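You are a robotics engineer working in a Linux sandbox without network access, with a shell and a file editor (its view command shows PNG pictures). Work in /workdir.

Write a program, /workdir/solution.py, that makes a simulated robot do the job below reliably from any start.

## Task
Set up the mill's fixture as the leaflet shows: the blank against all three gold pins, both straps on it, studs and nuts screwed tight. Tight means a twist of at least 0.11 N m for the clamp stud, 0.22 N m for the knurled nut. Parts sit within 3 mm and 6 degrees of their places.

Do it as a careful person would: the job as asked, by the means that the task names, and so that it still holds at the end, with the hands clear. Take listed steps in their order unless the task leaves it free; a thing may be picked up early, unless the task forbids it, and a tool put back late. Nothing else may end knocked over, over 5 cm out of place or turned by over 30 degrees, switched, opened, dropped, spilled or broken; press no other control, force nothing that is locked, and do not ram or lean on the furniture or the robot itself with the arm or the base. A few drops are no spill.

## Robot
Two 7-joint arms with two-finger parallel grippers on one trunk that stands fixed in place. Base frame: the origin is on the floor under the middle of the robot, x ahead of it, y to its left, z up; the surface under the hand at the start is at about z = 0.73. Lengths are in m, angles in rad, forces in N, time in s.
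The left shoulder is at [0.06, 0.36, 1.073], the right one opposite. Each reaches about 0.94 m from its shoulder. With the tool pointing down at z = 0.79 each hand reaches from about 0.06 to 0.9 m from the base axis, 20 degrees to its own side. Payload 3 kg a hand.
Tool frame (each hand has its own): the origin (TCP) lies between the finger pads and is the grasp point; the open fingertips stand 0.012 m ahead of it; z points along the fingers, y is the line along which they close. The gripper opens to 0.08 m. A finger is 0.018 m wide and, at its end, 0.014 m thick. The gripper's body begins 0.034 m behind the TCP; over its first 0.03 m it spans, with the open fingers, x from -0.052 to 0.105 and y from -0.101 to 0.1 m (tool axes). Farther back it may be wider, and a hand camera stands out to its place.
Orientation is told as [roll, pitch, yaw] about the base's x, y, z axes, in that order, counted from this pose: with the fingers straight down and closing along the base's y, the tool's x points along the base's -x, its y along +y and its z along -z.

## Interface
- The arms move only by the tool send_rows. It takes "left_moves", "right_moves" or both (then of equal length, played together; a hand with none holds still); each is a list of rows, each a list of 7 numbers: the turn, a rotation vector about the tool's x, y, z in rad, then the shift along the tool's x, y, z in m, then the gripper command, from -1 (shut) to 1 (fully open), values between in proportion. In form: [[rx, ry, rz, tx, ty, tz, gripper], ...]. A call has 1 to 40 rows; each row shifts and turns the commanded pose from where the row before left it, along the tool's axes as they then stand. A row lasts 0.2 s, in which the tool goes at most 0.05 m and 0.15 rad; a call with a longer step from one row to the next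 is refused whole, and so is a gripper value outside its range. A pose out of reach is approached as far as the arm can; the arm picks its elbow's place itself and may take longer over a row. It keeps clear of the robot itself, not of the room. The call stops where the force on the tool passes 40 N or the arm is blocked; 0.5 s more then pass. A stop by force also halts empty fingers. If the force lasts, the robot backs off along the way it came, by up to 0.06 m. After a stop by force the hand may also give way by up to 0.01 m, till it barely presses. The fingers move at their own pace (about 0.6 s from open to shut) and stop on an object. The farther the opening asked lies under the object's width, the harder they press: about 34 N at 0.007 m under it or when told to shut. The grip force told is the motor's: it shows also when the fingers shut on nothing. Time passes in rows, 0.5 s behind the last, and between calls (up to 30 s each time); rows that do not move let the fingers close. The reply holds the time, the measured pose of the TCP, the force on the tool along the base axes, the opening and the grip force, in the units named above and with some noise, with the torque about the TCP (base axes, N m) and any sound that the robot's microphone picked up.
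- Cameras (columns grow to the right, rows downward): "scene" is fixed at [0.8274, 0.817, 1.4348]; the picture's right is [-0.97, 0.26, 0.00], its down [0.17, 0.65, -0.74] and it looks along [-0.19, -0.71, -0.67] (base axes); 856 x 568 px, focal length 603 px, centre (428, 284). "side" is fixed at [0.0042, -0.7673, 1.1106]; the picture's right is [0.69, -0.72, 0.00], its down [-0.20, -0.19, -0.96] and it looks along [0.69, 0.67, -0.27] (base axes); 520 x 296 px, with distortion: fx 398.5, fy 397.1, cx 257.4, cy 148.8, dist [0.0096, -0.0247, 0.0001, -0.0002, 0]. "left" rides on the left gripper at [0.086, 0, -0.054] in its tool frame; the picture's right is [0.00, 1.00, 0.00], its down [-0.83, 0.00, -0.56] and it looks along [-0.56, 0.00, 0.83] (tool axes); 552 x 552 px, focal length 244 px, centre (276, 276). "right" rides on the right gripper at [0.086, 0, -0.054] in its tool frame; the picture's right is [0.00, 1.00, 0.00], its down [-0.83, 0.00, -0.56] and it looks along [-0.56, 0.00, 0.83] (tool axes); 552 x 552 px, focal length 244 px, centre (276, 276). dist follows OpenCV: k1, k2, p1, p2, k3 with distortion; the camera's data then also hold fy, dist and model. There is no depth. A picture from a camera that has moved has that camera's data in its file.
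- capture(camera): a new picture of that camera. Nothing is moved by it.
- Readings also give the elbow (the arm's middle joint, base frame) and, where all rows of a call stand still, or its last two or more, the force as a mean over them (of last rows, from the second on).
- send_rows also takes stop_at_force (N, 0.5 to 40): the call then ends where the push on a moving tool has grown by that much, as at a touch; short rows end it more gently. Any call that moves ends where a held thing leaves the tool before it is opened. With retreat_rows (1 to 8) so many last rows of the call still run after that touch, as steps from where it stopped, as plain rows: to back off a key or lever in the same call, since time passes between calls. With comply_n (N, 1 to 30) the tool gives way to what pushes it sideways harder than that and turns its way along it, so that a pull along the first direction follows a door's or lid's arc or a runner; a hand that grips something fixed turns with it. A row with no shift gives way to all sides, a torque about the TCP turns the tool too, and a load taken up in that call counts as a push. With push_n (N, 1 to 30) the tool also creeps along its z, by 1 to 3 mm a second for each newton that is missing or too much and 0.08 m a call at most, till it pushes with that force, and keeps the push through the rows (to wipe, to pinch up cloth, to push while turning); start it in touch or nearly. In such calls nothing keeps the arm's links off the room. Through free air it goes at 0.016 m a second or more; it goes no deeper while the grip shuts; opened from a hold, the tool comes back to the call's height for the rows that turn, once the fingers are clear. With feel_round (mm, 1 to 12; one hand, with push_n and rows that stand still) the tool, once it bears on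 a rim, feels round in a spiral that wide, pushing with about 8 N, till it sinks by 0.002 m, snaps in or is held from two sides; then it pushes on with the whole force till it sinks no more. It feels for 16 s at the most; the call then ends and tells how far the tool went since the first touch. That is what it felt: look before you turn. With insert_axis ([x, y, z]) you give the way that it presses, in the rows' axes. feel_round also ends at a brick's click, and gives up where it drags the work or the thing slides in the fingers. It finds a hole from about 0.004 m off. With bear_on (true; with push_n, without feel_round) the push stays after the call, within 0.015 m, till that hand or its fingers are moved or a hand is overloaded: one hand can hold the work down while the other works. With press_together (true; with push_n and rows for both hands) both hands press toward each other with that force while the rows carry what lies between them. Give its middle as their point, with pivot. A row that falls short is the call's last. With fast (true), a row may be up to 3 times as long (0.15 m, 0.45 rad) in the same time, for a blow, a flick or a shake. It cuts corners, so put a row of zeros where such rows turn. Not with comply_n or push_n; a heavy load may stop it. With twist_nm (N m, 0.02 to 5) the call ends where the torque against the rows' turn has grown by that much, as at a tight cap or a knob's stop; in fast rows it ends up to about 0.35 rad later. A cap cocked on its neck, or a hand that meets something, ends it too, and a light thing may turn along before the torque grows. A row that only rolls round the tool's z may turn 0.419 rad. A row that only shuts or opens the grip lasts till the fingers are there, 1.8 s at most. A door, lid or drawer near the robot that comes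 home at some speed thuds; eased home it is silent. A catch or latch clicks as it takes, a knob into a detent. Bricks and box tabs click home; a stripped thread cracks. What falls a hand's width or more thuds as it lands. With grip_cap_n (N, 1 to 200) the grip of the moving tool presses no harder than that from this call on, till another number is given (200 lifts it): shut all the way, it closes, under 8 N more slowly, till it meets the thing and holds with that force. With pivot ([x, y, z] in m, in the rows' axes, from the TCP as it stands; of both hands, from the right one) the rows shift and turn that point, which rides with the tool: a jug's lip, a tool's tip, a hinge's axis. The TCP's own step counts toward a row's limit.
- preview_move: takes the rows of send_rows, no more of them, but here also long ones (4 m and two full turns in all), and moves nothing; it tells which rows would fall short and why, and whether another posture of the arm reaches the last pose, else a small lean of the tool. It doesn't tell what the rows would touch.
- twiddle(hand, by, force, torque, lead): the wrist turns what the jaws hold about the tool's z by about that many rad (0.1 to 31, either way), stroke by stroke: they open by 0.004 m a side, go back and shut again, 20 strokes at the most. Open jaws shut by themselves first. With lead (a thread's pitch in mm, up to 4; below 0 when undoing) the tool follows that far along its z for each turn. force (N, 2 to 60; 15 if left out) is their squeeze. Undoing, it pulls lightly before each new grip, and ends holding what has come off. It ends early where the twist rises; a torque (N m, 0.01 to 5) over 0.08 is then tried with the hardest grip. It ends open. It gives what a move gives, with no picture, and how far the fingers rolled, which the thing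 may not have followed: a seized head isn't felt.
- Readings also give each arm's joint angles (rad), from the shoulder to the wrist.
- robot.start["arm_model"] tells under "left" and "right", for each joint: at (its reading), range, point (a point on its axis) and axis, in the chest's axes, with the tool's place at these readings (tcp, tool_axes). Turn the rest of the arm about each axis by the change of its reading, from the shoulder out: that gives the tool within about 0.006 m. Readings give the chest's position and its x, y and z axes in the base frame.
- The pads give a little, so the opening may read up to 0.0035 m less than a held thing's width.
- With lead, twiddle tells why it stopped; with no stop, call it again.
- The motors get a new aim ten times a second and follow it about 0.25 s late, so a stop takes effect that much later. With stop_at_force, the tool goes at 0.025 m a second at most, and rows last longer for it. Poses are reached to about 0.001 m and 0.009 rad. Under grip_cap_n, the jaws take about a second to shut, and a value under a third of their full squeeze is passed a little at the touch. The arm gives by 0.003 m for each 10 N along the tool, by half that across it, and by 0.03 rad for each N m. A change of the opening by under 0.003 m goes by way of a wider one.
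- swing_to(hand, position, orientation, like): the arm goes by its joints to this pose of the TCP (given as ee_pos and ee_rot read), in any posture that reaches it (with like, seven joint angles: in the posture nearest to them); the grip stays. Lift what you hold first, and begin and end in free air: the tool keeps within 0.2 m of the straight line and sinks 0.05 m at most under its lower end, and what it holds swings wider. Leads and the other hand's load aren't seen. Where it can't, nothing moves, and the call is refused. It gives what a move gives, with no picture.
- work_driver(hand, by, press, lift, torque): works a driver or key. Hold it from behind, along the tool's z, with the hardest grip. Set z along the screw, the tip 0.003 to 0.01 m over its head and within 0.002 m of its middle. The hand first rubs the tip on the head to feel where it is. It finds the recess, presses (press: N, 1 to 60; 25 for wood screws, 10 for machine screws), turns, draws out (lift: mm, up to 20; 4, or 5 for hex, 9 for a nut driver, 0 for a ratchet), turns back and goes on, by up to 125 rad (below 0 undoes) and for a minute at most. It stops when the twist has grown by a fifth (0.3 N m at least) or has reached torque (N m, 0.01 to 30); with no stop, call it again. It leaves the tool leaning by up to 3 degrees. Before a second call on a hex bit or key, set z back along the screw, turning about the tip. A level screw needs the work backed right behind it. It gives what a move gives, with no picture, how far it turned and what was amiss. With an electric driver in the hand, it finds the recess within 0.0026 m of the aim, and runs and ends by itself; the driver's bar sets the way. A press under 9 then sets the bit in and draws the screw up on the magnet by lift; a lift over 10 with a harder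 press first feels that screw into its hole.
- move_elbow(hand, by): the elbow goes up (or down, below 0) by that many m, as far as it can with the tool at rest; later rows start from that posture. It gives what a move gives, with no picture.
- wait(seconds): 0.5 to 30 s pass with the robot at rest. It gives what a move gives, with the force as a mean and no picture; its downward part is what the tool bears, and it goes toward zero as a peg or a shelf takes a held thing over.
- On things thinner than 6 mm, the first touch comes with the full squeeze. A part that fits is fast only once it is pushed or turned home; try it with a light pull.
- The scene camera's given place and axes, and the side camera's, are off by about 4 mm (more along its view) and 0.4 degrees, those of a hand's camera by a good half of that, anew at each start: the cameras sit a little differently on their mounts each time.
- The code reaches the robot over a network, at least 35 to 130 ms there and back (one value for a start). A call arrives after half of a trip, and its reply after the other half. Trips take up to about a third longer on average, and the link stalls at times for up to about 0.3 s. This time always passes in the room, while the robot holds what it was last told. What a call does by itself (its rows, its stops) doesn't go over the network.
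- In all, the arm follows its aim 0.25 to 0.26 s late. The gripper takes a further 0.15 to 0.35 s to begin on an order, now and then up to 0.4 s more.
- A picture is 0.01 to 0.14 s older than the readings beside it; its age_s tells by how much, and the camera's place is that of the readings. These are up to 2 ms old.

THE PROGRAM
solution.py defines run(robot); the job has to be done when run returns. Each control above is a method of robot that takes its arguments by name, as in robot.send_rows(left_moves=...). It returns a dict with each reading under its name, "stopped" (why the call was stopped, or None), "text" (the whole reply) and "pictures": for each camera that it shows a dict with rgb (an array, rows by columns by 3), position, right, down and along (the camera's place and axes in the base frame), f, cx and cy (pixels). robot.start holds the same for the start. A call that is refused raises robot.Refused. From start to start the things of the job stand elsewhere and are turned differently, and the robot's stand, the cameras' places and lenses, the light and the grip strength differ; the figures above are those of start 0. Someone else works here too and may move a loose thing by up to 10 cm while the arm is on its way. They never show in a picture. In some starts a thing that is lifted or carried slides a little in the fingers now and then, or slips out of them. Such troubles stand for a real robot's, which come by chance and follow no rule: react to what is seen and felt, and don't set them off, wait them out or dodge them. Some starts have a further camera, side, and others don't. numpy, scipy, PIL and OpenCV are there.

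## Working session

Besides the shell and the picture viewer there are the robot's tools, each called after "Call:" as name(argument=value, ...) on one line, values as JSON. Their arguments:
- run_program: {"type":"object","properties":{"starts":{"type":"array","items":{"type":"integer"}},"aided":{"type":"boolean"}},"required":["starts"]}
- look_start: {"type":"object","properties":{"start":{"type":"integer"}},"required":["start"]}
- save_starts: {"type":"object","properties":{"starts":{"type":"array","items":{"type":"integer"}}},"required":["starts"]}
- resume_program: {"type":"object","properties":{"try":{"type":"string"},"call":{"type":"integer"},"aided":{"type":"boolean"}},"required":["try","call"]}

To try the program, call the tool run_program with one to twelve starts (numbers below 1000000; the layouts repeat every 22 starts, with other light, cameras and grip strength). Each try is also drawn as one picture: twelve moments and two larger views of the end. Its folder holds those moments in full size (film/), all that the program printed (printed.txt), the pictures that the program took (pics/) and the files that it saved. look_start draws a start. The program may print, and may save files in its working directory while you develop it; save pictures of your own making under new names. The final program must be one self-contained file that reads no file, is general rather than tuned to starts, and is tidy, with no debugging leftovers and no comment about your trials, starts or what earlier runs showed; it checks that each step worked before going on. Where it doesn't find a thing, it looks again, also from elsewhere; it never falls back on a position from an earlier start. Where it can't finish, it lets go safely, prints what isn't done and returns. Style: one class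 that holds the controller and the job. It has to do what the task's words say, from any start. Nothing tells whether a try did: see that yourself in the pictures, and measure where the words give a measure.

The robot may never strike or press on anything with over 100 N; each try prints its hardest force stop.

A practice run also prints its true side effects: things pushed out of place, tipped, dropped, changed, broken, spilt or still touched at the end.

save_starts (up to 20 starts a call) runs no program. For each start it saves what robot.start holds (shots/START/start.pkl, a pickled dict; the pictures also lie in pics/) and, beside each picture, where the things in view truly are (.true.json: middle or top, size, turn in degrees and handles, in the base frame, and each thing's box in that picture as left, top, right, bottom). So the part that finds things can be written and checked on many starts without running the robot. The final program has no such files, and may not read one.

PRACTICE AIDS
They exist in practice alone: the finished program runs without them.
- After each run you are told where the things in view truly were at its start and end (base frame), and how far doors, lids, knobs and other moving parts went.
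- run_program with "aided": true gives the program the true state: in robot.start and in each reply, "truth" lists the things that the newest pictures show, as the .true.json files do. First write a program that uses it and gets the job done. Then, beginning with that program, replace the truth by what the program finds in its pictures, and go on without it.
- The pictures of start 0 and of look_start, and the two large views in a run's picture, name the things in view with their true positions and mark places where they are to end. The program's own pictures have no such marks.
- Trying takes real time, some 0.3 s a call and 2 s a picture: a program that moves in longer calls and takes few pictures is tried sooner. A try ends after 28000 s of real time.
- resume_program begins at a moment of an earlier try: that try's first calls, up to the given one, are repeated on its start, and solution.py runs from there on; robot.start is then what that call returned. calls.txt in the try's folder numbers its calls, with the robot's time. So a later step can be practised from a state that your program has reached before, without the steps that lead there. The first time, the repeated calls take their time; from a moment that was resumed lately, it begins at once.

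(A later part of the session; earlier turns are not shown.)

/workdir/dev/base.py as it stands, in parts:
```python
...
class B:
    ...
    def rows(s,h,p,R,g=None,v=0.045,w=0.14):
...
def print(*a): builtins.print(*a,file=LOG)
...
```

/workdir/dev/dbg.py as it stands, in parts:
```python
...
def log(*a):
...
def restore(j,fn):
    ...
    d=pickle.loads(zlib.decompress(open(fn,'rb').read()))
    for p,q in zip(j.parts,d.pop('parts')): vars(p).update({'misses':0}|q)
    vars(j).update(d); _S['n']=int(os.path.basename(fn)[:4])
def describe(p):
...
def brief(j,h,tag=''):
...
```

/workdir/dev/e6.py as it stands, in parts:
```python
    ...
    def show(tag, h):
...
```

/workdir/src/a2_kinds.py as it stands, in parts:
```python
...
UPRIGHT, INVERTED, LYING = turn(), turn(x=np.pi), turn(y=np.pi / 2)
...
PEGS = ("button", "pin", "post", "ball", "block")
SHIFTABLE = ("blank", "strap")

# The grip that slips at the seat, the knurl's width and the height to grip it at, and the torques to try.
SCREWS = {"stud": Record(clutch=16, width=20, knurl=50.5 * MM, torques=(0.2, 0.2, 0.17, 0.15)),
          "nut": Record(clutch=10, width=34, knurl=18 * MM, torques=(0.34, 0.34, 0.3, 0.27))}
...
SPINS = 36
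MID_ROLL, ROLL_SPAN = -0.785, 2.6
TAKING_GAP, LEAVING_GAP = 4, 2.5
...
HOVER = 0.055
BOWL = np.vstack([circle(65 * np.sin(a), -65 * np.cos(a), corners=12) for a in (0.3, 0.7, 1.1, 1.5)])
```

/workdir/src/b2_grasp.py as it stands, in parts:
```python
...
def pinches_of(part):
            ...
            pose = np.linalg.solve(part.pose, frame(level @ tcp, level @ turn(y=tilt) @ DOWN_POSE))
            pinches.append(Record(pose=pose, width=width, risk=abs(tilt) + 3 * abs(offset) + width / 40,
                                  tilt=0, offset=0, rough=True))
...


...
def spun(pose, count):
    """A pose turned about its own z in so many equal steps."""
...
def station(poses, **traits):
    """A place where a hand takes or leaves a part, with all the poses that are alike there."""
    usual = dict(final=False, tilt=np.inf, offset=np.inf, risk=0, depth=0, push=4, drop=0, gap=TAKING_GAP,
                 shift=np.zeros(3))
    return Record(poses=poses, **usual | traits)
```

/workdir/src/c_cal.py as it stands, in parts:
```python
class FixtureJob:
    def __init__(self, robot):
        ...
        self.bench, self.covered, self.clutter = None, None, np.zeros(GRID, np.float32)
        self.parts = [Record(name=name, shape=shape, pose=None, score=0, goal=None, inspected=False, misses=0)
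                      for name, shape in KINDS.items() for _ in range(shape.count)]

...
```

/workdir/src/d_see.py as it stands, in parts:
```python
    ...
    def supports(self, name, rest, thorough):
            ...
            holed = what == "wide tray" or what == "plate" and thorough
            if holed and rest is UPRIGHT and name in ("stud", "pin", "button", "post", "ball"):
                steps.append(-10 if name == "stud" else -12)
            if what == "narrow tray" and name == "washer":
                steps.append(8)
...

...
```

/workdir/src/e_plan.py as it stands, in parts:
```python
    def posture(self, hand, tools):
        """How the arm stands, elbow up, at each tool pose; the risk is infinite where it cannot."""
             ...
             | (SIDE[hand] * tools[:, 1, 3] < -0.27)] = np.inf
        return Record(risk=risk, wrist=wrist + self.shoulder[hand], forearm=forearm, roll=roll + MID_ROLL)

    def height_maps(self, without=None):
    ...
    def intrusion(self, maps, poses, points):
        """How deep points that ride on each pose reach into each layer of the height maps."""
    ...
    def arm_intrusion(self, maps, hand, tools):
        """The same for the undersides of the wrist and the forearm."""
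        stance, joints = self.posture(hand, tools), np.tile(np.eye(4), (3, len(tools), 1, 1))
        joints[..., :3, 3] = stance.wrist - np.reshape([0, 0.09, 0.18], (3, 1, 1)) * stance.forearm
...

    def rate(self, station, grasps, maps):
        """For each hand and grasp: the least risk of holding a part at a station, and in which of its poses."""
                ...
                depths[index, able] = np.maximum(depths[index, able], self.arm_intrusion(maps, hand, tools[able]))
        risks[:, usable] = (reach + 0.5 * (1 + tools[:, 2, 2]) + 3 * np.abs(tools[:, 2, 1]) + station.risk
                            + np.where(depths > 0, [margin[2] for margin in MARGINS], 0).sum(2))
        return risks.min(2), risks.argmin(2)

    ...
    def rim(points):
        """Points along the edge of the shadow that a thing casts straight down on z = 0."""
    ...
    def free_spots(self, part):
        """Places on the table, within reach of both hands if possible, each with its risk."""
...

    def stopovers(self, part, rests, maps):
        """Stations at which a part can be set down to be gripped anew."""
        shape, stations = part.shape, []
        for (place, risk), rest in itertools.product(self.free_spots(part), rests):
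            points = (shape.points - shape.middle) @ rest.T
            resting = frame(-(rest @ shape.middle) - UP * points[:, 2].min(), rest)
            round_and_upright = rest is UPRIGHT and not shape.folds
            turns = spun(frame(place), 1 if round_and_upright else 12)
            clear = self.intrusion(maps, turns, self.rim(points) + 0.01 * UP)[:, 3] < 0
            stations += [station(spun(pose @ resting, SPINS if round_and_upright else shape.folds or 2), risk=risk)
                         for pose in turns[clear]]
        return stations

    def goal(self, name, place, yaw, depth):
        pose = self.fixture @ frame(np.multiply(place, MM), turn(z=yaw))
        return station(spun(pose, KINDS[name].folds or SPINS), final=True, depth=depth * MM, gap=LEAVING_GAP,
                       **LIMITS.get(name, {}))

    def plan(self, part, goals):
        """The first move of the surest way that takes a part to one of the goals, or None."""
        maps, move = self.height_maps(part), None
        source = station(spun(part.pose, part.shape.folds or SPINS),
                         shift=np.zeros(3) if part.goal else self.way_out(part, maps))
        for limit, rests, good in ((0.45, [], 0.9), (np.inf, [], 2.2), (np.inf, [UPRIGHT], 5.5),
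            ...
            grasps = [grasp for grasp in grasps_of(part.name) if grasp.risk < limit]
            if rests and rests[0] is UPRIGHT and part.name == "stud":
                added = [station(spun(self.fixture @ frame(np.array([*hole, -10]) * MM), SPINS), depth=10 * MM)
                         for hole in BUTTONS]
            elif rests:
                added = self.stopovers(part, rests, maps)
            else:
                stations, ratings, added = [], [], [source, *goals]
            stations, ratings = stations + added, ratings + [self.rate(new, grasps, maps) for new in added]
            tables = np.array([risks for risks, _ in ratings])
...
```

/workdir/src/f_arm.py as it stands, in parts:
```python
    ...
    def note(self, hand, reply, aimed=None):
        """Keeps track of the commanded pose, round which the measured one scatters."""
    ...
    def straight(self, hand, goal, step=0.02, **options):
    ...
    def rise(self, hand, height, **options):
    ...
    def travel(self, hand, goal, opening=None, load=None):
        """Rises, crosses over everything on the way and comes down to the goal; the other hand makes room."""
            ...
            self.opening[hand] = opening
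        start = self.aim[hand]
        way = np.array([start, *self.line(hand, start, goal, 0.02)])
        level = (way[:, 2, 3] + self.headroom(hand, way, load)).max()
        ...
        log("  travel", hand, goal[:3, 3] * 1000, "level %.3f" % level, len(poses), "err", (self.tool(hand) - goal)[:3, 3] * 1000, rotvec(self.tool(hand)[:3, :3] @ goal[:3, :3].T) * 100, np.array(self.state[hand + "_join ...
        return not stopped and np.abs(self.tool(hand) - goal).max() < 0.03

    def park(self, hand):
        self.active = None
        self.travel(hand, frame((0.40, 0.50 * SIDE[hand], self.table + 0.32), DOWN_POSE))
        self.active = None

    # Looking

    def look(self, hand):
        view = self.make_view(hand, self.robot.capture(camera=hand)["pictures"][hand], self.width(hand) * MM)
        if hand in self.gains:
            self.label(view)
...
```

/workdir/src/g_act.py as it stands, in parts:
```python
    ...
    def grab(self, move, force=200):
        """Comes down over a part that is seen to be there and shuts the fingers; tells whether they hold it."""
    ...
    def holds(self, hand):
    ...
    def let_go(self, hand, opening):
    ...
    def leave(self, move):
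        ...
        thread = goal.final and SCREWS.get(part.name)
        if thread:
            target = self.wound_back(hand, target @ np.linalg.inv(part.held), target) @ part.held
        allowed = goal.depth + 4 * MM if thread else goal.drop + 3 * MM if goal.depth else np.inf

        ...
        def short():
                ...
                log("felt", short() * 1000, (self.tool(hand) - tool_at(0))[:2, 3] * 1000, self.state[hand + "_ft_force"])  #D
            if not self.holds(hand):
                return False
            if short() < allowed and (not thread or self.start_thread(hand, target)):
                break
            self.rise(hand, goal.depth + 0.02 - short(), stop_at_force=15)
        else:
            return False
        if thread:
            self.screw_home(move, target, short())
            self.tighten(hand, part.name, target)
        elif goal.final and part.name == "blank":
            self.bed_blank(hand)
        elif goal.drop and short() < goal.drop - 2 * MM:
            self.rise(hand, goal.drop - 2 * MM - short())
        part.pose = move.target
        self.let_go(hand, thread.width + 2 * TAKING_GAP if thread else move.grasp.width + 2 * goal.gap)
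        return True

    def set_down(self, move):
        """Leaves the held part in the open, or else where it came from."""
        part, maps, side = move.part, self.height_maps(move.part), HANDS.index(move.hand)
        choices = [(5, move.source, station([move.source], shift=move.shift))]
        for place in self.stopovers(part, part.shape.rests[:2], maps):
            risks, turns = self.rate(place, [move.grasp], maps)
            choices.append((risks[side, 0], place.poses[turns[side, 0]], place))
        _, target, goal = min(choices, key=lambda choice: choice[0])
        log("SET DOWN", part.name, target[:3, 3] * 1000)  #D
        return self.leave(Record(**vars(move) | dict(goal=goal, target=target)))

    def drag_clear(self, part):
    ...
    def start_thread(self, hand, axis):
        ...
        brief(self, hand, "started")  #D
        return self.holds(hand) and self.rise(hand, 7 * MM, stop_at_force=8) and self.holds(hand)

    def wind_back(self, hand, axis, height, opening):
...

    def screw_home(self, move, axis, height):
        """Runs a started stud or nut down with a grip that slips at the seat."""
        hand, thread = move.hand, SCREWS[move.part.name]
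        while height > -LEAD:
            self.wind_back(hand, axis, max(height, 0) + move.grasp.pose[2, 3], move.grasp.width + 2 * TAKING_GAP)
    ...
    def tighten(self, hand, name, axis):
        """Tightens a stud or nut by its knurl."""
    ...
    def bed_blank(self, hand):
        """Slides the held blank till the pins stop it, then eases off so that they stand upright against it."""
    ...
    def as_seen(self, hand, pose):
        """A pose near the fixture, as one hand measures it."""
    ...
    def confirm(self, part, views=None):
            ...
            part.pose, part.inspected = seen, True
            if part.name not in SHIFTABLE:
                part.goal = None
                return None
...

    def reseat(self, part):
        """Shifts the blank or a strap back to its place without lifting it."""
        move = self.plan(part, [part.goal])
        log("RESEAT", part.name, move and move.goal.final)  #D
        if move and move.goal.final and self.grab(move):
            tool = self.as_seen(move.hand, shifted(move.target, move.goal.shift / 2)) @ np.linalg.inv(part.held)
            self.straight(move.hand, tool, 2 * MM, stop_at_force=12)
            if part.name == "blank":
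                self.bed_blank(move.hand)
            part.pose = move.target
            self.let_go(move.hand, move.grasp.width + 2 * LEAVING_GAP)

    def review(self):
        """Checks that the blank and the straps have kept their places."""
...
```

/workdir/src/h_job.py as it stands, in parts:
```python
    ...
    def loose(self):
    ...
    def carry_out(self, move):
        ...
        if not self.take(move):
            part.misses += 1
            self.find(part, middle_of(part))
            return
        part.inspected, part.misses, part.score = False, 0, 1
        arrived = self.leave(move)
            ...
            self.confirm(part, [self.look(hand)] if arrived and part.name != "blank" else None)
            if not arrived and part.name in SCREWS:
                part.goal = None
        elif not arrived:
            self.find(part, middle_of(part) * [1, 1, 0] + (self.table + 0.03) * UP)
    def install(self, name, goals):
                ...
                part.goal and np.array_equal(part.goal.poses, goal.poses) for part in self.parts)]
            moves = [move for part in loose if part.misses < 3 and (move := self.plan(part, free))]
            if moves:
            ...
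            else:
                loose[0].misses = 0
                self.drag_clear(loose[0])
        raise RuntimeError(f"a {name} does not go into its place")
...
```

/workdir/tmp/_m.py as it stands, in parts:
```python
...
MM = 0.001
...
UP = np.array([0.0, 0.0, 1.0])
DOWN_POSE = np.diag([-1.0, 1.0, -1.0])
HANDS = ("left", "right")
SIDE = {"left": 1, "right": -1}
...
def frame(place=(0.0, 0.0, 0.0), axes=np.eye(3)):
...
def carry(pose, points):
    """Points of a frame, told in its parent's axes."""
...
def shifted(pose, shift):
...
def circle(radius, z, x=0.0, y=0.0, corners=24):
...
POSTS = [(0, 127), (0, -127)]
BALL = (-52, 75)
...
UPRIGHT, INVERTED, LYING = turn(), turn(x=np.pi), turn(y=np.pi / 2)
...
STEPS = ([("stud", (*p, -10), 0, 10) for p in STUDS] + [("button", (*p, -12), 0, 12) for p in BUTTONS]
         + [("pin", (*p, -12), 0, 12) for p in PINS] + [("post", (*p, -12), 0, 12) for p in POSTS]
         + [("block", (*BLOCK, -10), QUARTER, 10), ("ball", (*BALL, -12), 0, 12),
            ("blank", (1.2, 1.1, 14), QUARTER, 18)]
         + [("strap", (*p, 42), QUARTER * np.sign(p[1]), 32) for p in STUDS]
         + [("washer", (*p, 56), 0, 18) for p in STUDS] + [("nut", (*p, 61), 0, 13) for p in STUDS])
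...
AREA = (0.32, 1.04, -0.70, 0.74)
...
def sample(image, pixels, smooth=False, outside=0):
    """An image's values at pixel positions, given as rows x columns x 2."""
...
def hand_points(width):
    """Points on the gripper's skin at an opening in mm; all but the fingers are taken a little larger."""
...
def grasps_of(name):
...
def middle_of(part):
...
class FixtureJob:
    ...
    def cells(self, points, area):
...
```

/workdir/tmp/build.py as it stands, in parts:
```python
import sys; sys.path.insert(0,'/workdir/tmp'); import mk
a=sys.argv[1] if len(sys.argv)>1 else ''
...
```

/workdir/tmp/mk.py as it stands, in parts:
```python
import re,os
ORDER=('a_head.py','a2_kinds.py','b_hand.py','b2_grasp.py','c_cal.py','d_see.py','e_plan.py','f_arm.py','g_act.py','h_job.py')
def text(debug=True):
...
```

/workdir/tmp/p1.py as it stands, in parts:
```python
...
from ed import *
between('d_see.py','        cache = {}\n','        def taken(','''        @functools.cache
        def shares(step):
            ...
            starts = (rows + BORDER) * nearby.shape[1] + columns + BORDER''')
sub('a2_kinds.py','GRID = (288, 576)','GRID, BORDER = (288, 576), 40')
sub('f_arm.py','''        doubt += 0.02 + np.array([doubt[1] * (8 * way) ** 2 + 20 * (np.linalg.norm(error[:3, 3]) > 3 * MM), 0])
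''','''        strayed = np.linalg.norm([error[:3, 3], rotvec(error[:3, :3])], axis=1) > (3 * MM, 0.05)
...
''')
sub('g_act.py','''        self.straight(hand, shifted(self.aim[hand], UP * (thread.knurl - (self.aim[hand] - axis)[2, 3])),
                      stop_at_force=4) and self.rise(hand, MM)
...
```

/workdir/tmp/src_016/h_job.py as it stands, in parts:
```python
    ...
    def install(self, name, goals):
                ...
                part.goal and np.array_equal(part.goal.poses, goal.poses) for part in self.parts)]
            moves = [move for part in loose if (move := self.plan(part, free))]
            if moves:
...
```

```bash
cd /workdir && export OMP_NUM_THREADS=1 OPENBLAS_NUM_THREADS=1 && cat > tmp/p2.py <<'E'
import sys; sys.path.insert(0,'/workdir/tmp')
from ed import *
# arm model
sub('a2_kinds.py','''BOWL = np.vstack([circle(65 * np.sin(a), -65 * np.cos(a), corners=12) for a in (0.3, 0.7, 1.1, 1.5)])
''','''PARKED = [-0.4, -0.55, 0, 2.65, 0, 1.0, -0.4]

# The underside of the wrist and the forearm: bowls, each so far back from the wrist and so far to its left.
BOWL = np.vstack([circle(65 * np.sin(a), -65 * np.cos(a), corners=12) for a in (0.3, 0.7, 1.1, 1.5)])
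BOWLS = [(0, 0), (0, 0.085), (0.09, 0), (0.09, 0.07), (0.18, 0.02)]
''')
sub('e_plan.py','''        return Record(risk=risk, wrist=wrist + self.shoulder[hand], forearm=forearm, roll=roll + MID_ROLL)
''','''        return Record(risk=risk, wrist=wrist + self.shoulder[hand], forearm=forearm, aside=np.cross(outward, z),
                      roll=roll + MID_ROLL)
''')
between('e_plan.py','        stance, joints = self.posture','    def rate(','''        arm, poses = self.posture(hand, tools), np.tile(np.eye(4), (len(BOWLS), len(tools), 1, 1))
        poses[..., :3, 3] = [arm.wrist - back * arm.forearm + left * arm.aside for back, left in BOWLS]
        return self.intrusion(maps, poses.reshape(-1, 4, 4), BOWL).reshape(len(BOWLS), len(tools), -1).max(0)

''')
sub('e_plan.py','''        risks[:, usable] = (reach + 0.5 * (1 + tools[:, 2, 2]) + 3 * np.abs(tools[:, 2, 1]) + station.risk
''','''        for missed in station.misses:
            reach += 2 * (np.abs((tools - missed) * [1, 1, 1, 20]).max((1, 2)) < 0.4)
        risks[:, usable] = (reach + 0.5 * (1 + tools[:, 2, 2]) + 3 * np.abs(tools[:, 2, 1]) + station.risk
''')
sub('b2_grasp.py','shift=np.zeros(3))\n    return Record','shift=np.zeros(3), misses=())\n    return Record')
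sub('b2_grasp.py','risk=abs(tilt) + 3 * abs(offset) + width / 40','risk=abs(tilt) + 3 * abs(offset) + width / 10')
sub('c_cal.py','misses=0)','misses=[])')
sub('e_plan.py','''        source = station(spun(part.pose, part.shape.folds or SPINS),
''','''        source = station(spun(part.pose, part.shape.folds or SPINS), misses=part.misses,
''')
between('e_plan.py','            if rests and rests[0] is UPRIGHT and part.name == "stud":','            else:\n                stations, ratings, added','''            if rests:
                added = self.stopovers(part, rests, maps)
''')
between('e_plan.py','    def stopovers(','    def goal(','''    def stopovers(self, part, rests, maps):
        """Stations at which a part can be set down to be gripped anew: on the table, or in a free hole."""
        shape, stations = part.shape, []
        for rest in rests:
            points = (shape.points - shape.middle) @ rest.T
            resting = frame(-(rest @ shape.middle) - UP * points[:, 2].min(), rest)
            round_and_upright = rest is UPRIGHT and not shape.folds
            for place, risk in [] if round_and_upright and part.name == "stud" else self.free_spots(part):
                turns = spun(frame(place), 1 if round_and_upright else 12)
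                clear = self.intrusion(maps, turns, self.rim(points) + 0.01 * UP)[:, 3] < 0
                stations += [station(spun(pose @ resting, SPINS if round_and_upright else shape.folds or 2), risk=risk)
                             for pose in turns[clear]]
            for hole in [*POSTS, BALL] if round_and_upright and part.name in SPIGOTS else []:
                mouth, depth = self.fixture @ frame(np.r_[hole, 0] * MM), SPIGOTS[part.name] * MM
                if self.intrusion(maps, mouth[None], circle(5, 5))[0, 0] < 0:
                    stations.append(station(spun(shifted(mouth, -depth * UP), SPINS), depth=depth, push=14, risk=0.8,
                                            gap=LEAVING_GAP))
        return stations

''')
sub('b_hand.py','x','x',0) if False else None
sub('a2_kinds.py','''SHIFTABLE = ("blank", "strap")
''','''SHIFTABLE = ("blank", "strap")
SPIGOTS = {"stud": 10, "button": 12, "pin": 12, "post": 12, "ball": 12}
''')
sub('d_see.py','''            if holed and rest is UPRIGHT and name in ("stud", "pin", "button", "post", "ball"):
                steps.append(-10 if name == "stud" else -12)
''','''            if holed and rest is UPRIGHT and name in SPIGOTS:
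                steps.append(-SPIGOTS[name])
''')
# posture
sub('f_arm.py','''        start = self.aim[hand]
        way =''','''        self.raise_elbow(hand)
        start = self.aim[hand]
        way =''')
sub('f_arm.py','''        return not stopped and np.abs(self.tool(hand) - goal).max() < 0.03
''','''        self.raise_elbow(hand)
        return not stopped and np.abs(self.tool(hand) - goal).max() < 0.03

    def raise_elbow(self, hand):
        """Keeps the arm in the upright plane that the planning takes for granted."""
        if abs(np.sin(self.state[f"{hand}_joint angles"][1:3]).prod()) > 0.35:
            self.note(hand, self.robot.move_elbow(hand=hand, by=0.3), self.aim[hand])
            log("elbow", hand, np.array(self.state[hand + "_joint angles"]))  #D
''')
between('f_arm.py','    def park(','    # Looking','''    def park(self, hand):
        """Takes a hand out of the way, and unwinds its arm there."""
        self.active, place = None, [0.40, 0.50 * SIDE[hand], self.table + 0.32]
        arrived = any(self.travel(hand, frame(place, DOWN_POSE)) for _ in range(2))
        if not arrived or abs(self.state[f"{hand}_joint angles"][2]) > 0.5:
            self.note(hand, self.robot.swing_to(hand=hand, position=place, orientation=[0, 0, 0], like=PARKED))
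            log("swung", hand, np.array(self.state[hand + "_joint angles"]))  #D
        self.active = None

''')
# screws
sub('g_act.py','''        return self.holds(hand) and self.rise(hand, 7 * MM, stop_at_force=8) and self.holds(hand)
''','''        if not self.holds(hand):
            return False
        stopped = self.straight(hand, shifted(self.aim[hand], 8 * MM * UP), 2 * MM, stop_at_force=8)
        brief(self, hand, "pulled")  #D
        return (stopped or self.state[f"{hand}_ft_force"][2] < -5) and self.holds(hand)
''')
sub('g_act.py','''            self.screw_home(move, target, short())
            self.tighten(hand, part.name, target)
        elif goal.final and part.name == "blank":
            self.bed_blank(hand)
        elif goal.drop and short() < goal.drop - 2 * MM:
            self.rise(hand, goal.drop - 2 * MM - short())
        part.pose = move.target
        self.let_go(hand, thread.width + 2 * TAKING_GAP if thread else move.grasp.width + 2 * goal.gap)
        return True
''','''        if goal.drop and short() < goal.drop - 2 * MM:
            self.rise(hand, goal.drop - 2 * MM - short())
        self.seat(move, target)
        return True

    def seat(self, move, target):
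        """Screws down or beds the held part if it needs that, and lets go of it."""
        hand, part, opening = move.hand, move.part, move.grasp.width + 2 * move.goal.gap
        if move.goal.final and part.name in SCREWS:
            self.carrying, opening = None, SCREWS[part.name].width + 2 * TAKING_GAP
            self.screw_home(move, target)
            self.tighten(hand, part.name, target)
        elif move.goal.final and part.name == "blank":
            self.bed_blank(hand)
        part.pose = move.target
        self.let_go(hand, opening)
''')
sub('g_act.py','''        if thread:
        if goal.drop''','''        if goal.drop''')
sub('g_act.py','''    def screw_home(self, move, axis, height):
        """Runs a started stud or nut down with a grip that slips at the seat."""
        hand, thread = move.hand, SCREWS[move.part.name]
''','''    def screw_home(self, move, axis):
        """Runs a started stud or nut down with a grip that slips at the seat."""
        hand, thread = move.hand, SCREWS[move.part.name]
        height = (self.tool(hand) @ move.part.held - axis)[2, 3]
''')
sub('g_act.py','''            if part.name not in SHIFTABLE:
                part.goal = None''','''            if part.name not in (*SHIFTABLE, *SCREWS):
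                part.goal = None''')
between('g_act.py','    def reseat(','    def review(','''    def reseat(self, part):
        """Without lifting it, shifts the blank or a strap back to its place, or screws a stud or nut on down."""
        move = self.plan(part, [part.goal])
        log("RESEAT", part.name, move and move.goal.final)  #D
        if move and move.goal.final and self.grab(move):
            target = self.as_seen(move.hand, move.target)
            if part.name in SHIFTABLE:
                tool = shifted(target, move.goal.shift / 2) @ np.linalg.inv(part.held)
                self.straight(move.hand, tool, 2 * MM, stop_at_force=12)
            self.seat(move, target)

''')
# job
sub('h_job.py','''            part.misses += 1
''','''            part.misses.append(move.source @ move.grasp.pose)
''')
sub('h_job.py','part.inspected, part.misses, part.score = False, 0, 1','part.inspected, part.score = False, 1')
sub('h_job.py','''            if not arrived and part.name in SCREWS:
                part.goal = None
''','')
sub('h_job.py','if part.misses < 3 and (move','if (move')
sub('h_job.py','                loose[0].misses = 0\n','')
sub('/workdir/dev/dbg.py',"vars(p).update({'misses':0}|q)","vars(p).update(q|{'misses':q['misses'] if isinstance(q.get('misses'),list) else []})")
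E
python tmp/p2.py; python tmp/build.py; grep -n -B3 -A12 "else:$" src/g_act.py | sed -n 1,30p; cat tmp/t11.py
```

```text
1628 lines
157-            if short() < allowed and (not thread or self.start_thread(hand, target)):
158-                break
159-            self.rise(hand, goal.depth + 0.02 - short(), stop_at_force=15)
160:        else:
161-            return False
162-        if goal.drop and short() < goal.drop - 2 * MM:
163-            self.rise(hand, goal.drop - 2 * MM - short())
164-        self.seat(move, target)
165-        return True
166-
167-    def seat(self, move, target):
168-        """Screws down or beds the held part if it needs that, and lets go of it."""
169-        hand, part, opening = move.hand, move.part, move.grasp.width + 2 * move.goal.gap
170-        if move.goal.final and part.name in SCREWS:
171-            self.carrying, opening = None, SCREWS[part.name].width + 2 * TAKING_GAP
172-            self.screw_home(move, target)
--
288-        place = self.as_seen(hand, min(part.goal.poses, key=lambda pose: apart(shape, pose, part.pose)))
289-        if part.name in SHIFTABLE:
290-            fits = [self.track(views, shape, place)]
291:        else:
292-            fits = [self.fit(views, shape, shifted(place, height * UP), (0.0007, 0.0007, 0.003, 1e-4, 1e-4, 1e-4))
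293-                    for height in (0, 0.5 * part.goal.depth, part.goal.depth)]
294-        scores = [self.edge_match(views, shape, pose)[0] - 0.05 * (pose is not fits[0]) for pose in fits]
295-        seen = fits[np.argmax(scores)]
296-        keep_view("placed_" + part.name, views[-1], name_=part.name, prior=place, pose=seen)  #D
297-        log("placed", part.name, len(views), "edges", np.array(scores), "off", (seen - place)[:3, 3] * 1000, np.degrees(rotvec(seen[:3, :3] @ place[:3, :3].T)[2]))  #D
298-        return self.fixture @ np.linalg.solve(self.plate[hand], seen) if max(scores) > 0.33 else None
299-
300-    def sits_right(self, part, pose):
from t5 import *
np.set_printoptions(precision=0)
def light(s):
    j=FixtureJob.__new__(FixtureJob); j.shoulder={h:np.array([.06,.36*SIDE[h],1.073]) for h in HANDS}
    j.mount,j.plate=cal[s]
    j.fixture=frame((j.plate['left'][:3,3]+j.plate['right'][:3,3])/2,j.plate['left'][:3,:3]); j.table=j.fixture[2,3]-PLATE_HEIGHT
    j.bench,j.covered,j.clutter=pickle.load(open(f'maps{s}.pkl','rb'))
    j.parts=[Record(name=n,shape=KINDS[n],pose=p,score=sc,moves=0,done=False) for n,p,sc in pickle.load(open(f'found{s}.pkl','rb'))]
    return j
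def tilt(T): return np.degrees(np.arccos(-T[2,2]))
if __name__=='__main__':
 for s in map(int,sys.argv[1:]):
    j=light(s); t=time.time(); out=[]
    for name,steps in itertools.groupby(STEPS,lambda s:s[0]):
        goals=[j.goal(*st) for st in steps]
        while goals:
            parts=[p for p in j.parts if p.name==name and not p.done]
            plans=[j.plan(p,goals) for p in parts]
            if not any(plans) or min(p.moves for p in parts)>4: out.append(f'\n   !!!FAIL {name}\n'); break
            pl=max((p for p in plans if p),key=lambda p:p.risk)
            pl.part.pose=pl.target; pl.part.moves+=1
            if pl.goal.final: pl.part.done=True; goals=[g for g in goals if g is not pl.goal]
            if pl.risk>1 or not pl.goal.final or pl.shift.any() or pl.part.moves>1:
                out.append(f"{name}{'' if pl.goal.final else '>RELAY'}:{pl.hand[0]} {pl.risk:.1f}/{pl.grasp.risk:.1f} w{pl.grasp.width} t{tilt(pl.source@pl.grasp.pose):.0f}/{tilt(pl.target@pl.grasp.pose):.0f}"+(f" sh{np.linalg.norm(pl.shift)*1000:.0f}" if pl.shift.any() else '')+';')
    print(s,'%.0fs'%(time.time()-t),*out,flush=True)
```

```bash
cd /workdir/tmp && export OMP_NUM_THREADS=1 OPENBLAS_NUM_THREADS=1 && sed -i 's/moves=0,done=False)/moves=0,done=False,goal=None,misses=[])/' t11.py && python -c "import mk; mk.module()" && (python t11.py 0 1 2 3 4 5 6 7 8 9 10 > o1.txt 2>&1 & sleep 3; python t11.py 11 12 13 14 15 16 17 18 19 20 21 > o2.txt 2>&1; wait); cat o1.txt o2.txt | cut -c1-420
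```

```text
0 11s pin>RELAY:l 6.7/1.3 w16 t0/0; pin>RELAY:r 3.5/1.4 w16 t30/60; pin:l 0.2/0.0 w16 t0/0; block>RELAY:r 4.8/1.2 w42 t30/30; block:r 0.2/0.2 w42 t0/0; blank:l 0.1/0.1 w50 t0/0 sh12; strap:r 1.5/1.1 w30 t30/30; 
   !!!FAIL washer
 nut>RELAY:r 1.4/0.0 w34 t0/0; nut:l 0.0/0.0 w34 t0/0;
1 2s blank:r 1.9/1.0 w50 t30/30; nut>RELAY:r 2.9/0.8 w34 t7/10; nut:l 0.0/0.0 w34 t0/0;
2 4s button:r 1.1/0.6 w18 t10/10 sh3; 
   !!!FAIL ball
 blank:r 1.3/0.6 w50 t10/10; nut>RELAY:r 1.4/0.0 w34 t0/0; nut:l 0.0/0.0 w34 t0/0;
3 8s button>RELAY:l 11.7/1.3 w18 t4/0; button>RELAY:r 8.2/1.5 w18 t45/45; button:l 1.4/1.0 w18 t10/10; button:l 0.8/0.4 w18 t0/0; block>RELAY:r 4.0/1.2 w42 t45/45; block:r 0.2/0.2 w42 t0/0;
4 4s 
   !!!FAIL ball
 blank>RELAY:l 1.7/0.4 w50 t0/0; blank:l 0.1/0.1 w50 t0/0;
5 3s blank:l 0.3/0.1 w50 t0/0 sh6; strap:r 1.1/0.8 w30 t10/10; 
   !!!FAIL washer
 nut>RELAY:r 2.6/0.9 w34 t20/38; nut:l 0.0/0.0 w34 t0/0;
6 7s button:l 1.3/0.7 w18 t0/0; 
   !!!FAIL block
 ball>RELAY:l 3.7/1.2 w18 t38/38; ball:r 0.4/0.3 w18 t0/0; blank>RELAY:r 2.4/0.6 w50 t0/0 sh15; blank:r 0.1/0.1 w50 t0/0; nut>RELAY:r 1.5/0.0 w34 t0/0; nut:l 0.0/0.0 w34 t0/0;
7 10s 
   !!!FAIL button
 block>RELAY:r 7.5/1.8 w42 t38/38; block>RELAY:l 3.7/1.7 w42 t52/38; block:l 0.2/0.2 w42 t0/0; strap:r 1.1/0.8 w30 t10/10; strap:r 1.7/1.0 w30 t20/20; nut>RELAY:r 1.4/0.0 w34 t0/0; nut:l 0.0/0.0 w34 t0/0;
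8 5s block>RELAY:r 11.0/1.8 w42 t38/38; block>RELAY:l 4.4/1.7 w42 t30/60; block:l 0.2/0.2 w42 t0/0; blank:l 0.7/0.4 w50 t10/10 sh21; strap:r 0.7/0.1 w30 t0/0 sh9; washer:r 1.0/0.8 w26 t20/20; nut>RELAY:r 1.4/0.0 w34 t0/0; nut:l 0.0/0.0 w34 t0/0;
9 3s button:l 1.4/1.2 w18 t20/20; ball:r 1.0/1.0 w16 t0/0; blank:l 2.0/0.4 w50 t10/10;
10 2s ball:l 1.2/0.3 w18 t0/0; blank:r 0.2/0.1 w50 t0/0 sh24; strap:r 1.1/0.8 w30 t20/20; nut>RELAY:r 1.3/0.0 w34 t0/0; nut:l 0.0/0.0 w34 t0/0;
11 5s button:l 1.1/0.7 w18 t0/0; button:l 1.2/0.5 w18 t0/0; post:r 0.9/0.3 w20 t0/0 sh3; block:r 1.2/0.9 w22 t10/10; blank:l 2.1/0.4 w50 t0/0; strap:r 1.6/1.1 w30 t10/10; washer:r 1.7/0.3 w26 t0/0;
12 7s button:l 1.4/0.8 w18 t10/10; post>RELAY:l 4.9/1.3 w20 t4/0; post:l 1.8/1.2 w20 t38/52; strap:r 1.3/0.6 w30 t10/10; nut>RELAY:r 1.8/0.5 w34 t20/20; nut:l 0.0/0.0 w34 t0/0;
13 6s block>RELAY:r 9.3/1.8 w42 t38/38; block>RELAY:l 4.7/1.7 w42 t30/60; block:r 0.8/0.4 w42 t0/0; ball:l 1.4/1.2 w16 t10/10; nut>RELAY:r 1.5/0.0 w34 t0/0; nut:l 0.0/0.0 w34 t0/0;
14 4s ball:l 1.3/1.0 w18 t10/10; blank>RELAY:l 2.0/0.7 w50 t0/0; blank:l 0.1/0.1 w50 t0/0; nut>RELAY:r 1.5/0.0 w34 t0/0; nut:l 0.0/0.0 w34 t0/0;
15 7s button:r 1.2/0.7 w18 t0/0; button:l 1.2/0.6 w18 t10/10; post>RELAY:l 7.5/2.1 w20 t38/38 sh6; post:r 1.6/1.2 w20 t38/52; blank:r 0.3/0.1 w50 t0/0 sh6; strap:r 1.1/0.8 w30 t10/10; strap:r 1.3/1.0 w30 t0/0 sh9; washer:r 1.7/0.3 w26 t0/0; nut>RELAY:r 1.5/0.0 w34 t0/0; nut:l 0.0/0.0 w34 t0/0;
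16 5s post:l 2.4/1.3 w20 t30/60; ball:r 1.0/1.0 w16 t0/0;
17 5s button>RELAY:l 7.7/1.3 w18 t2/0; button:l 4.7/1.5 w18 t45/45; block:r 1.6/0.6 w42 t20/20; ball:l 1.1/0.5 w18 t10/10; blank:l 0.7/0.6 w50 t10/10 sh12; nut>RELAY:r 1.5/0.0 w34 t0/0; nut:l 0.0/0.0 w34 t0/0;
18 4s blank:r 1.4/0.6 w50 t20/20 sh9;
19 6s button:l 1.6/1.0 w18 t17/10; post:l 2.8/2.0 w20 t30/60; ball:l 1.1/0.3 w18 t0/0; blank>RELAY:r 3.0/1.3 w50 t20/20; blank:r 0.2/0.1 w50 t0/0;
20 4s button:l 3.2/1.4 w18 t38/38; button:l 1.1/0.6 w18 t10/10; strap:r 1.2/0.6 w30 t10/10; washer:r 1.4/1.0 w26 t30/30; nut>RELAY:r 1.4/0.0 w34 t0/0; nut:l 0.0/0.0 w34 t0/0;
21 5s button:l 1.8/1.0 w18 t10/10 sh3; 
   !!!FAIL block
 blank:l 0.2/0.1 w50 t0/0 sh9; nut>RELAY:r 1.4/0.0 w34 t0/0; nut:l 0.0/0.0 w34 t0/0;
```

```bash
cd /workdir/tmp && export OMP_NUM_THREADS=1 OPENBLAS_NUM_THREADS=1 && cat > t20.py <<'E'
from t11 import *
import _m, off
def upto(s,stop):
    j=light(s)
    for name,steps in itertools.groupby(STEPS,lambda s:s[0]):
        goals=[j.goal(*st) for st in steps]
        if name==stop: return j,goals
        for p,g in zip([p for p in j.parts if p.name==name],goals): p.pose=g.poses[0]; p.goal=g
if __name__=='__main__':
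  ims=[]
  for s,name in ((0,'washer'),(5,'washer'),(2,'ball'),(4,'ball'),(6,'block'),(21,'block'),(7,'button')):
    j,goals=upto(s,name)
    for p in [p for p in j.parts if p.name==name]:
        if j.plan(p,goals): continue
        maps=j.height_maps(p); gs=grasps_of(name); src=station(spun(p.pose,p.shape.folds or SPINS),shift=j.way_out(p,maps))
        r=j.rate(src,gs,maps)[0]
        keep=list(_m.BOWLS); _m.BOWLS[:]=[(0,0),(.09,0),(.18,0)]; r0=j.rate(src,gs,maps)[0]; old=j.plan(p,goals); _m.BOWLS[:]=keep
        d=j.plan_drag(p); j0=light(s); p0=j0.parts[j.parts.index(p)] if False else [q for q,o in zip(j0.parts,j.parts) if o is p][0]
        e=j0.rate(src,gs,j0.height_maps(p0))[0]
        print(s,name,*describe(p),'%.2f'%p.score,'shift',src.shift*1000,'src grasps',(r<np.inf).sum(1),'old arm',(r0<np.inf).sum(1),off.show(old),'at start',(e<np.inf).sum(1),'drag',d and (d.hand,round(d.risk,1),d.shift*1000))
        ims.append(off.mapimg(j,p,middle_of(p),.2,330))
  cv2.imwrite('a.png',np.vstack([np.hstack((ims+[ims[0]*0]*3)[k:k+4]) for k in (0,4)]))
E
python t20.py
```

```text
0 washer [ 785. -262.  745.] tilt 11 0.58 shift [0. 0. 0.] src grasps [0 0] old arm [0 0] None at start [0 0] drag ('right', np.float64(3.1), array([ -0., -45.,   0.]))
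5 washer [ 680. -261.  745.] tilt 0 0.66 shift [0. 0. 0.] src grasps [0 0] old arm [0 0] None at start [0 0] drag ('right', np.float64(0.8), array([ -0., -25.,   0.]))
2 ball [641. 527. 738.] tilt 90 0.43 shift [0. 0. 0.] src grasps [18  0] old arm [18  0] None at start [18  0] drag ('left', np.float64(-0.9), array([18., 18.,  0.]))
4 ball [756. 359. 738.] tilt 90 0.41 shift [0. 0. 0.] src grasps [20  0] old arm [20  0] None at start [10  0] drag ('left', np.float64(-0.6), array([18., 18.,  0.]))
6 block [ 847. -179.  740.] tilt 90 0.67 shift [0. 0. 0.] src grasps [0 0] old arm [0 0] None at start [0 0] drag ('right', np.float64(6.7), array([ 10., -23.,   0.]))
21 block [767.  18. 745.] tilt 0 0.72 shift [0. 0. 0.] src grasps [0 0] old arm [0 0] None at start [0 0] drag None
7 button [651. 295. 738.] tilt 90 0.62 shift [0. 0. 0.] src grasps [0 0] old arm [0 0] None at start [0 0] drag ('left', np.float64(2.5), array([23., 10.,  0.]))
```

View /workdir/tmp/a.png

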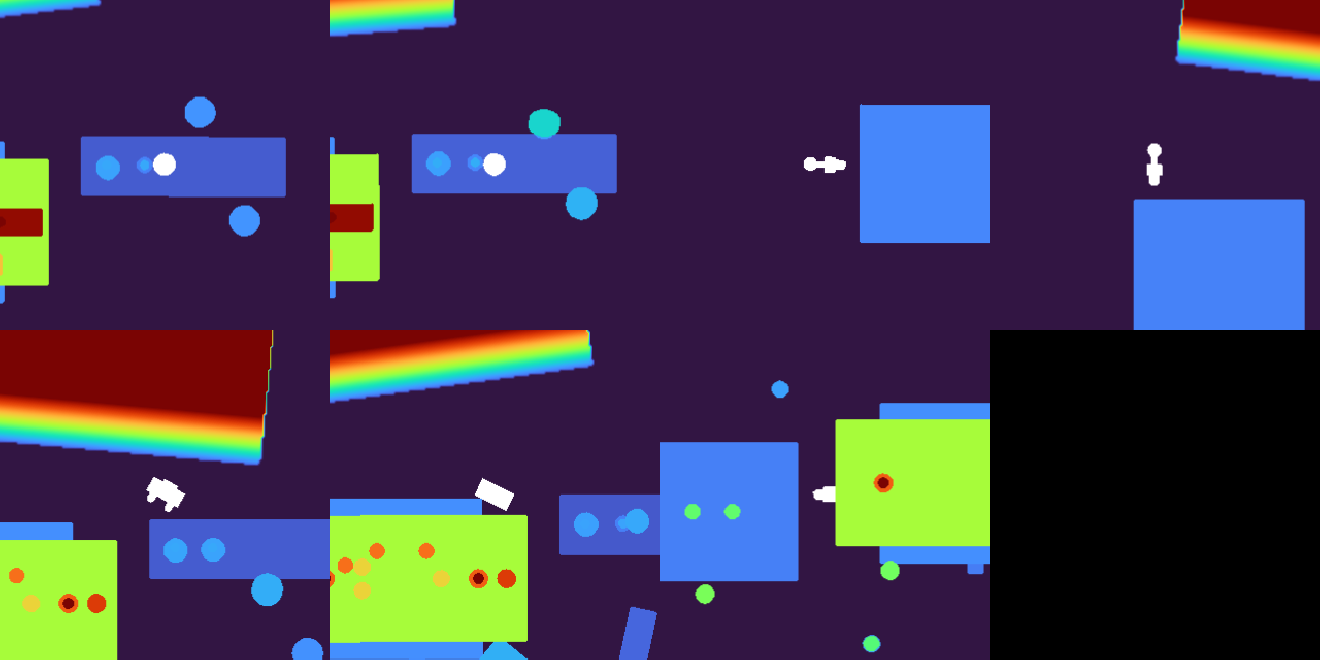

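```bash
cd /workdir/tmp && export OMP_NUM_THREADS=1 OPENBLAS_NUM_THREADS=1 && cat > t21.py <<'E'
from t20 import *
import _m
np.set_printoptions(precision=1)
def why(j,p,poses,gap=4,top=5,sel=lambda g:True):
    maps=j.height_maps(p); rows=[]
    for g in grasps_of(p.name):
        if not sel(g): continue
        T=poses@g.pose; ok=(T[:,2,2]<-.45)&(abs(T[:,2,1])<.45); T=T[ok]
        if not len(T): continue
        pts=hand_points(g.width+2*gap); d=j.intrusion(maps,T,pts)[:,0]
        for h in HANDS:
            r=j.posture(h,T).risk; a=j.arm_intrusion(maps,h,T)[:,0]; dd=np.where(r<np.inf,np.maximum(d,a),np.inf); k=dd.argmin()
            if dd[k]<np.inf:
                each=[j.intrusion(maps,T[k:k+1],q[None])[0,0] for q in pts[::1]] if False else None
                rows.append((dd[k],h,g,T[k],d[k],a[k]))
    rows.sort(key=lambda r:r[0])
    for dd,h,g,T,d,a in rows[:top]:
        pts=hand_points(g.width+2*gap); w=carry(T,pts); c=2*j.cells(w,AREA); hh=sample(maps,c[None])[0,:,0]-w[:,2]; k=hh.argmax()
        print('   ',h,'w',g.width,'gt %.0f'%np.degrees(g.tilt),'tilt %.0f'%tilt(T),'tcp',g.pose[:3,3]*1000,'hand %.1f arm %.1f'%(d*1000,a*1000),'worst',pts[k]*1000,'at',w[k]*1000)
if __name__=='__main__':
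  for s,name in ((5,'washer'),(6,'block'),(21,'block'),(7,'button')):
    j,goals=upto(s,name)
    for p in [p for p in j.parts if p.name==name]:
        if j.plan(p,goals): continue
        print(s,name,p.pose[:3,3]*1000,j.table,j.fixture[:3,3]); why(j,p,spun(p.pose,p.shape.folds or SPINS),top=3)
  j,goals=upto(2,'ball'); p=[p for p in j.parts if p.name=='ball'][0]; maps=j.height_maps(p); gs=grasps_of('ball')
  for tag,sts in(('goal',goals),('up',j.stopovers(p,[UPRIGHT],maps)),('lying',j.stopovers(p,[LYING],maps))):
    R=np.array([j.rate(s,gs,maps)[0] for s in sts]).min((0,1)); print(tag,sorted({(g.width,int(round(np.degrees(np.arctan2(g.pose[0,2],-g.pose[2,2]))))) for g,r in zip(gs,R) if r<np.inf}))
  why(j,p,goals[0].poses,2.5,4,lambda g:g.tilt>.75)
E
python t21.py
```

```text
5 washer [ 679.7 -260.9  742.4] 0.7302657944021531 [0.6 0.  0.8]
    right w 26 gt 0 tilt 0 tcp [ 0.  0. 13.] hand 0.4 arm -169.2 worst [  9. -31.  12.] at [ 711.7 -256.9  743.4]
    right w 26 gt 10 tilt 10 tcp [ 1.8  0.  12.8] hand 1.9 arm -152.4 worst [ -9. -31.  12.] at [ 704.7 -240.7  741.8]
    right w 26 gt 10 tilt 10 tcp [-1.8  0.  12.8] hand 1.9 arm -152.4 worst [ 9. 31. 12.] at [ 704.7 -240.7  741.8]
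6 block [ 833.  -171.3  739.8] 0.7302973454165906 [0.7 0.  0.8]
    right w 42 gt 128 tilt 38 tcp [ 0.   8.2 21.5] hand 12.7 arm -40.1 worst [-55.  -19.  -81.6] at [ 779.3 -119.6  778.4]
    right w 42 gt 128 tilt 38 tcp [ 0.  13.3 17.5] hand 15.0 arm -46.0 worst [-55.  -19.  -72.2] at [ 780.9 -120.4  776.1]
    right w 42 gt 128 tilt 38 tcp [ 0.  5. 24.] hand 15.8 arm -36.5 worst [-55.  -19.  -81.6] at [ 781.5 -120.8  775.3]
21 block [766.7  18.1 728.6] 0.7298877643171273 [0.7 0.1 0.8]
    left w 42 gt 0 tilt 0 tcp [-0. -5. 31.] hand 13.0 arm -91.2 worst [-11.   45.7 -18. ] at [741.  -20.1 777.6]
    left w 42 gt 0 tilt 0 tcp [ 0.  5. 31.] hand 13.0 arm -91.2 worst [ 11.  -45.7 -18. ] at [741.  -20.1 777.6]
    left w 42 gt 0 tilt 0 tcp [-0. -5. 28.] hand 16.0 arm -88.2 worst [-11.   45.7 -18. ] at [741.  -20.1 774.6]
7 button [650.7 308.  738.4] 0.730435708865923 [0.7 0.1 0.8]
    left w 18 gt 142 tilt 52 tcp [ 6.5  0.  10.7] hand 22.2 arm -47.0 worst [-55.  19. -44.] at [631.5 365.6 727.3]
    left w 18 gt 142 tilt 52 tcp [ 1.5  0.  10.7] hand 27.2 arm -42.5 worst [-55.  19. -44.] at [631.9 365.6 722.3]
    left w 18 gt 142 tilt 52 tcp [ 9.3  0.  15. ] hand 47.2 arm -48.3 worst [ 3. 13. 12.] at [638.6 281.6 744. ]
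goal [(16, -60), (16, -52), (16, -45), (16, -38), (16, -30), (16, -20), (16, -10), (16, 0), (16, 10), (16, 20), (16, 30), (16, 38), (18, -38), (18, -30), (18, -20), (18, -10), (18, 0), (18, 10), (18, 20), (18, 30), (18, 38)]
up [(16, -60), (16, -52), (16, -45), (16, -38), (16, -30), (16, -20), (16, -10), (16, 0), (16, 10), (16, 20), (16, 30), (16, 38), (16, 45), (18, -52), (18, -45), (18, -38), (18, -30), (18, -20), (18, -10), (18, 0), (18, 10), (18, 20), (18, 30), (18, 38)]
lying [(16, -90), (16, 90), (18, -142), (18, -128), (18, -90), (18, -60), (18, 38), (18, 45), (18, 52), (18, 60), (18, 90)]
    left w 16 gt 45 tilt 45 tcp [ 4.9  0.  46.9] hand -19.3 arm -204.9 worst [-9.  10.5 12. ] at [619.1 146.9 810.3]
    right w 16 gt 45 tilt 45 tcp [ 4.9  0.  46.9] hand -19.3 arm -157.7 worst [-9.  10.5 12. ] at [603.  151.3 810.3]
    left w 16 gt 52 tilt 52 tcp [ 5.5  0.  46.3] hand -19.0 arm -207.1 worst [-9.  10.5 12. ] at [619.9 147.9 810.1]
    right w 16 gt 52 tilt 52 tcp [ 5.5  0.  46.3] hand -19.0 arm -137.2 worst [-9.  10.5 12. ] at [603.8 150.3 810.1]
```

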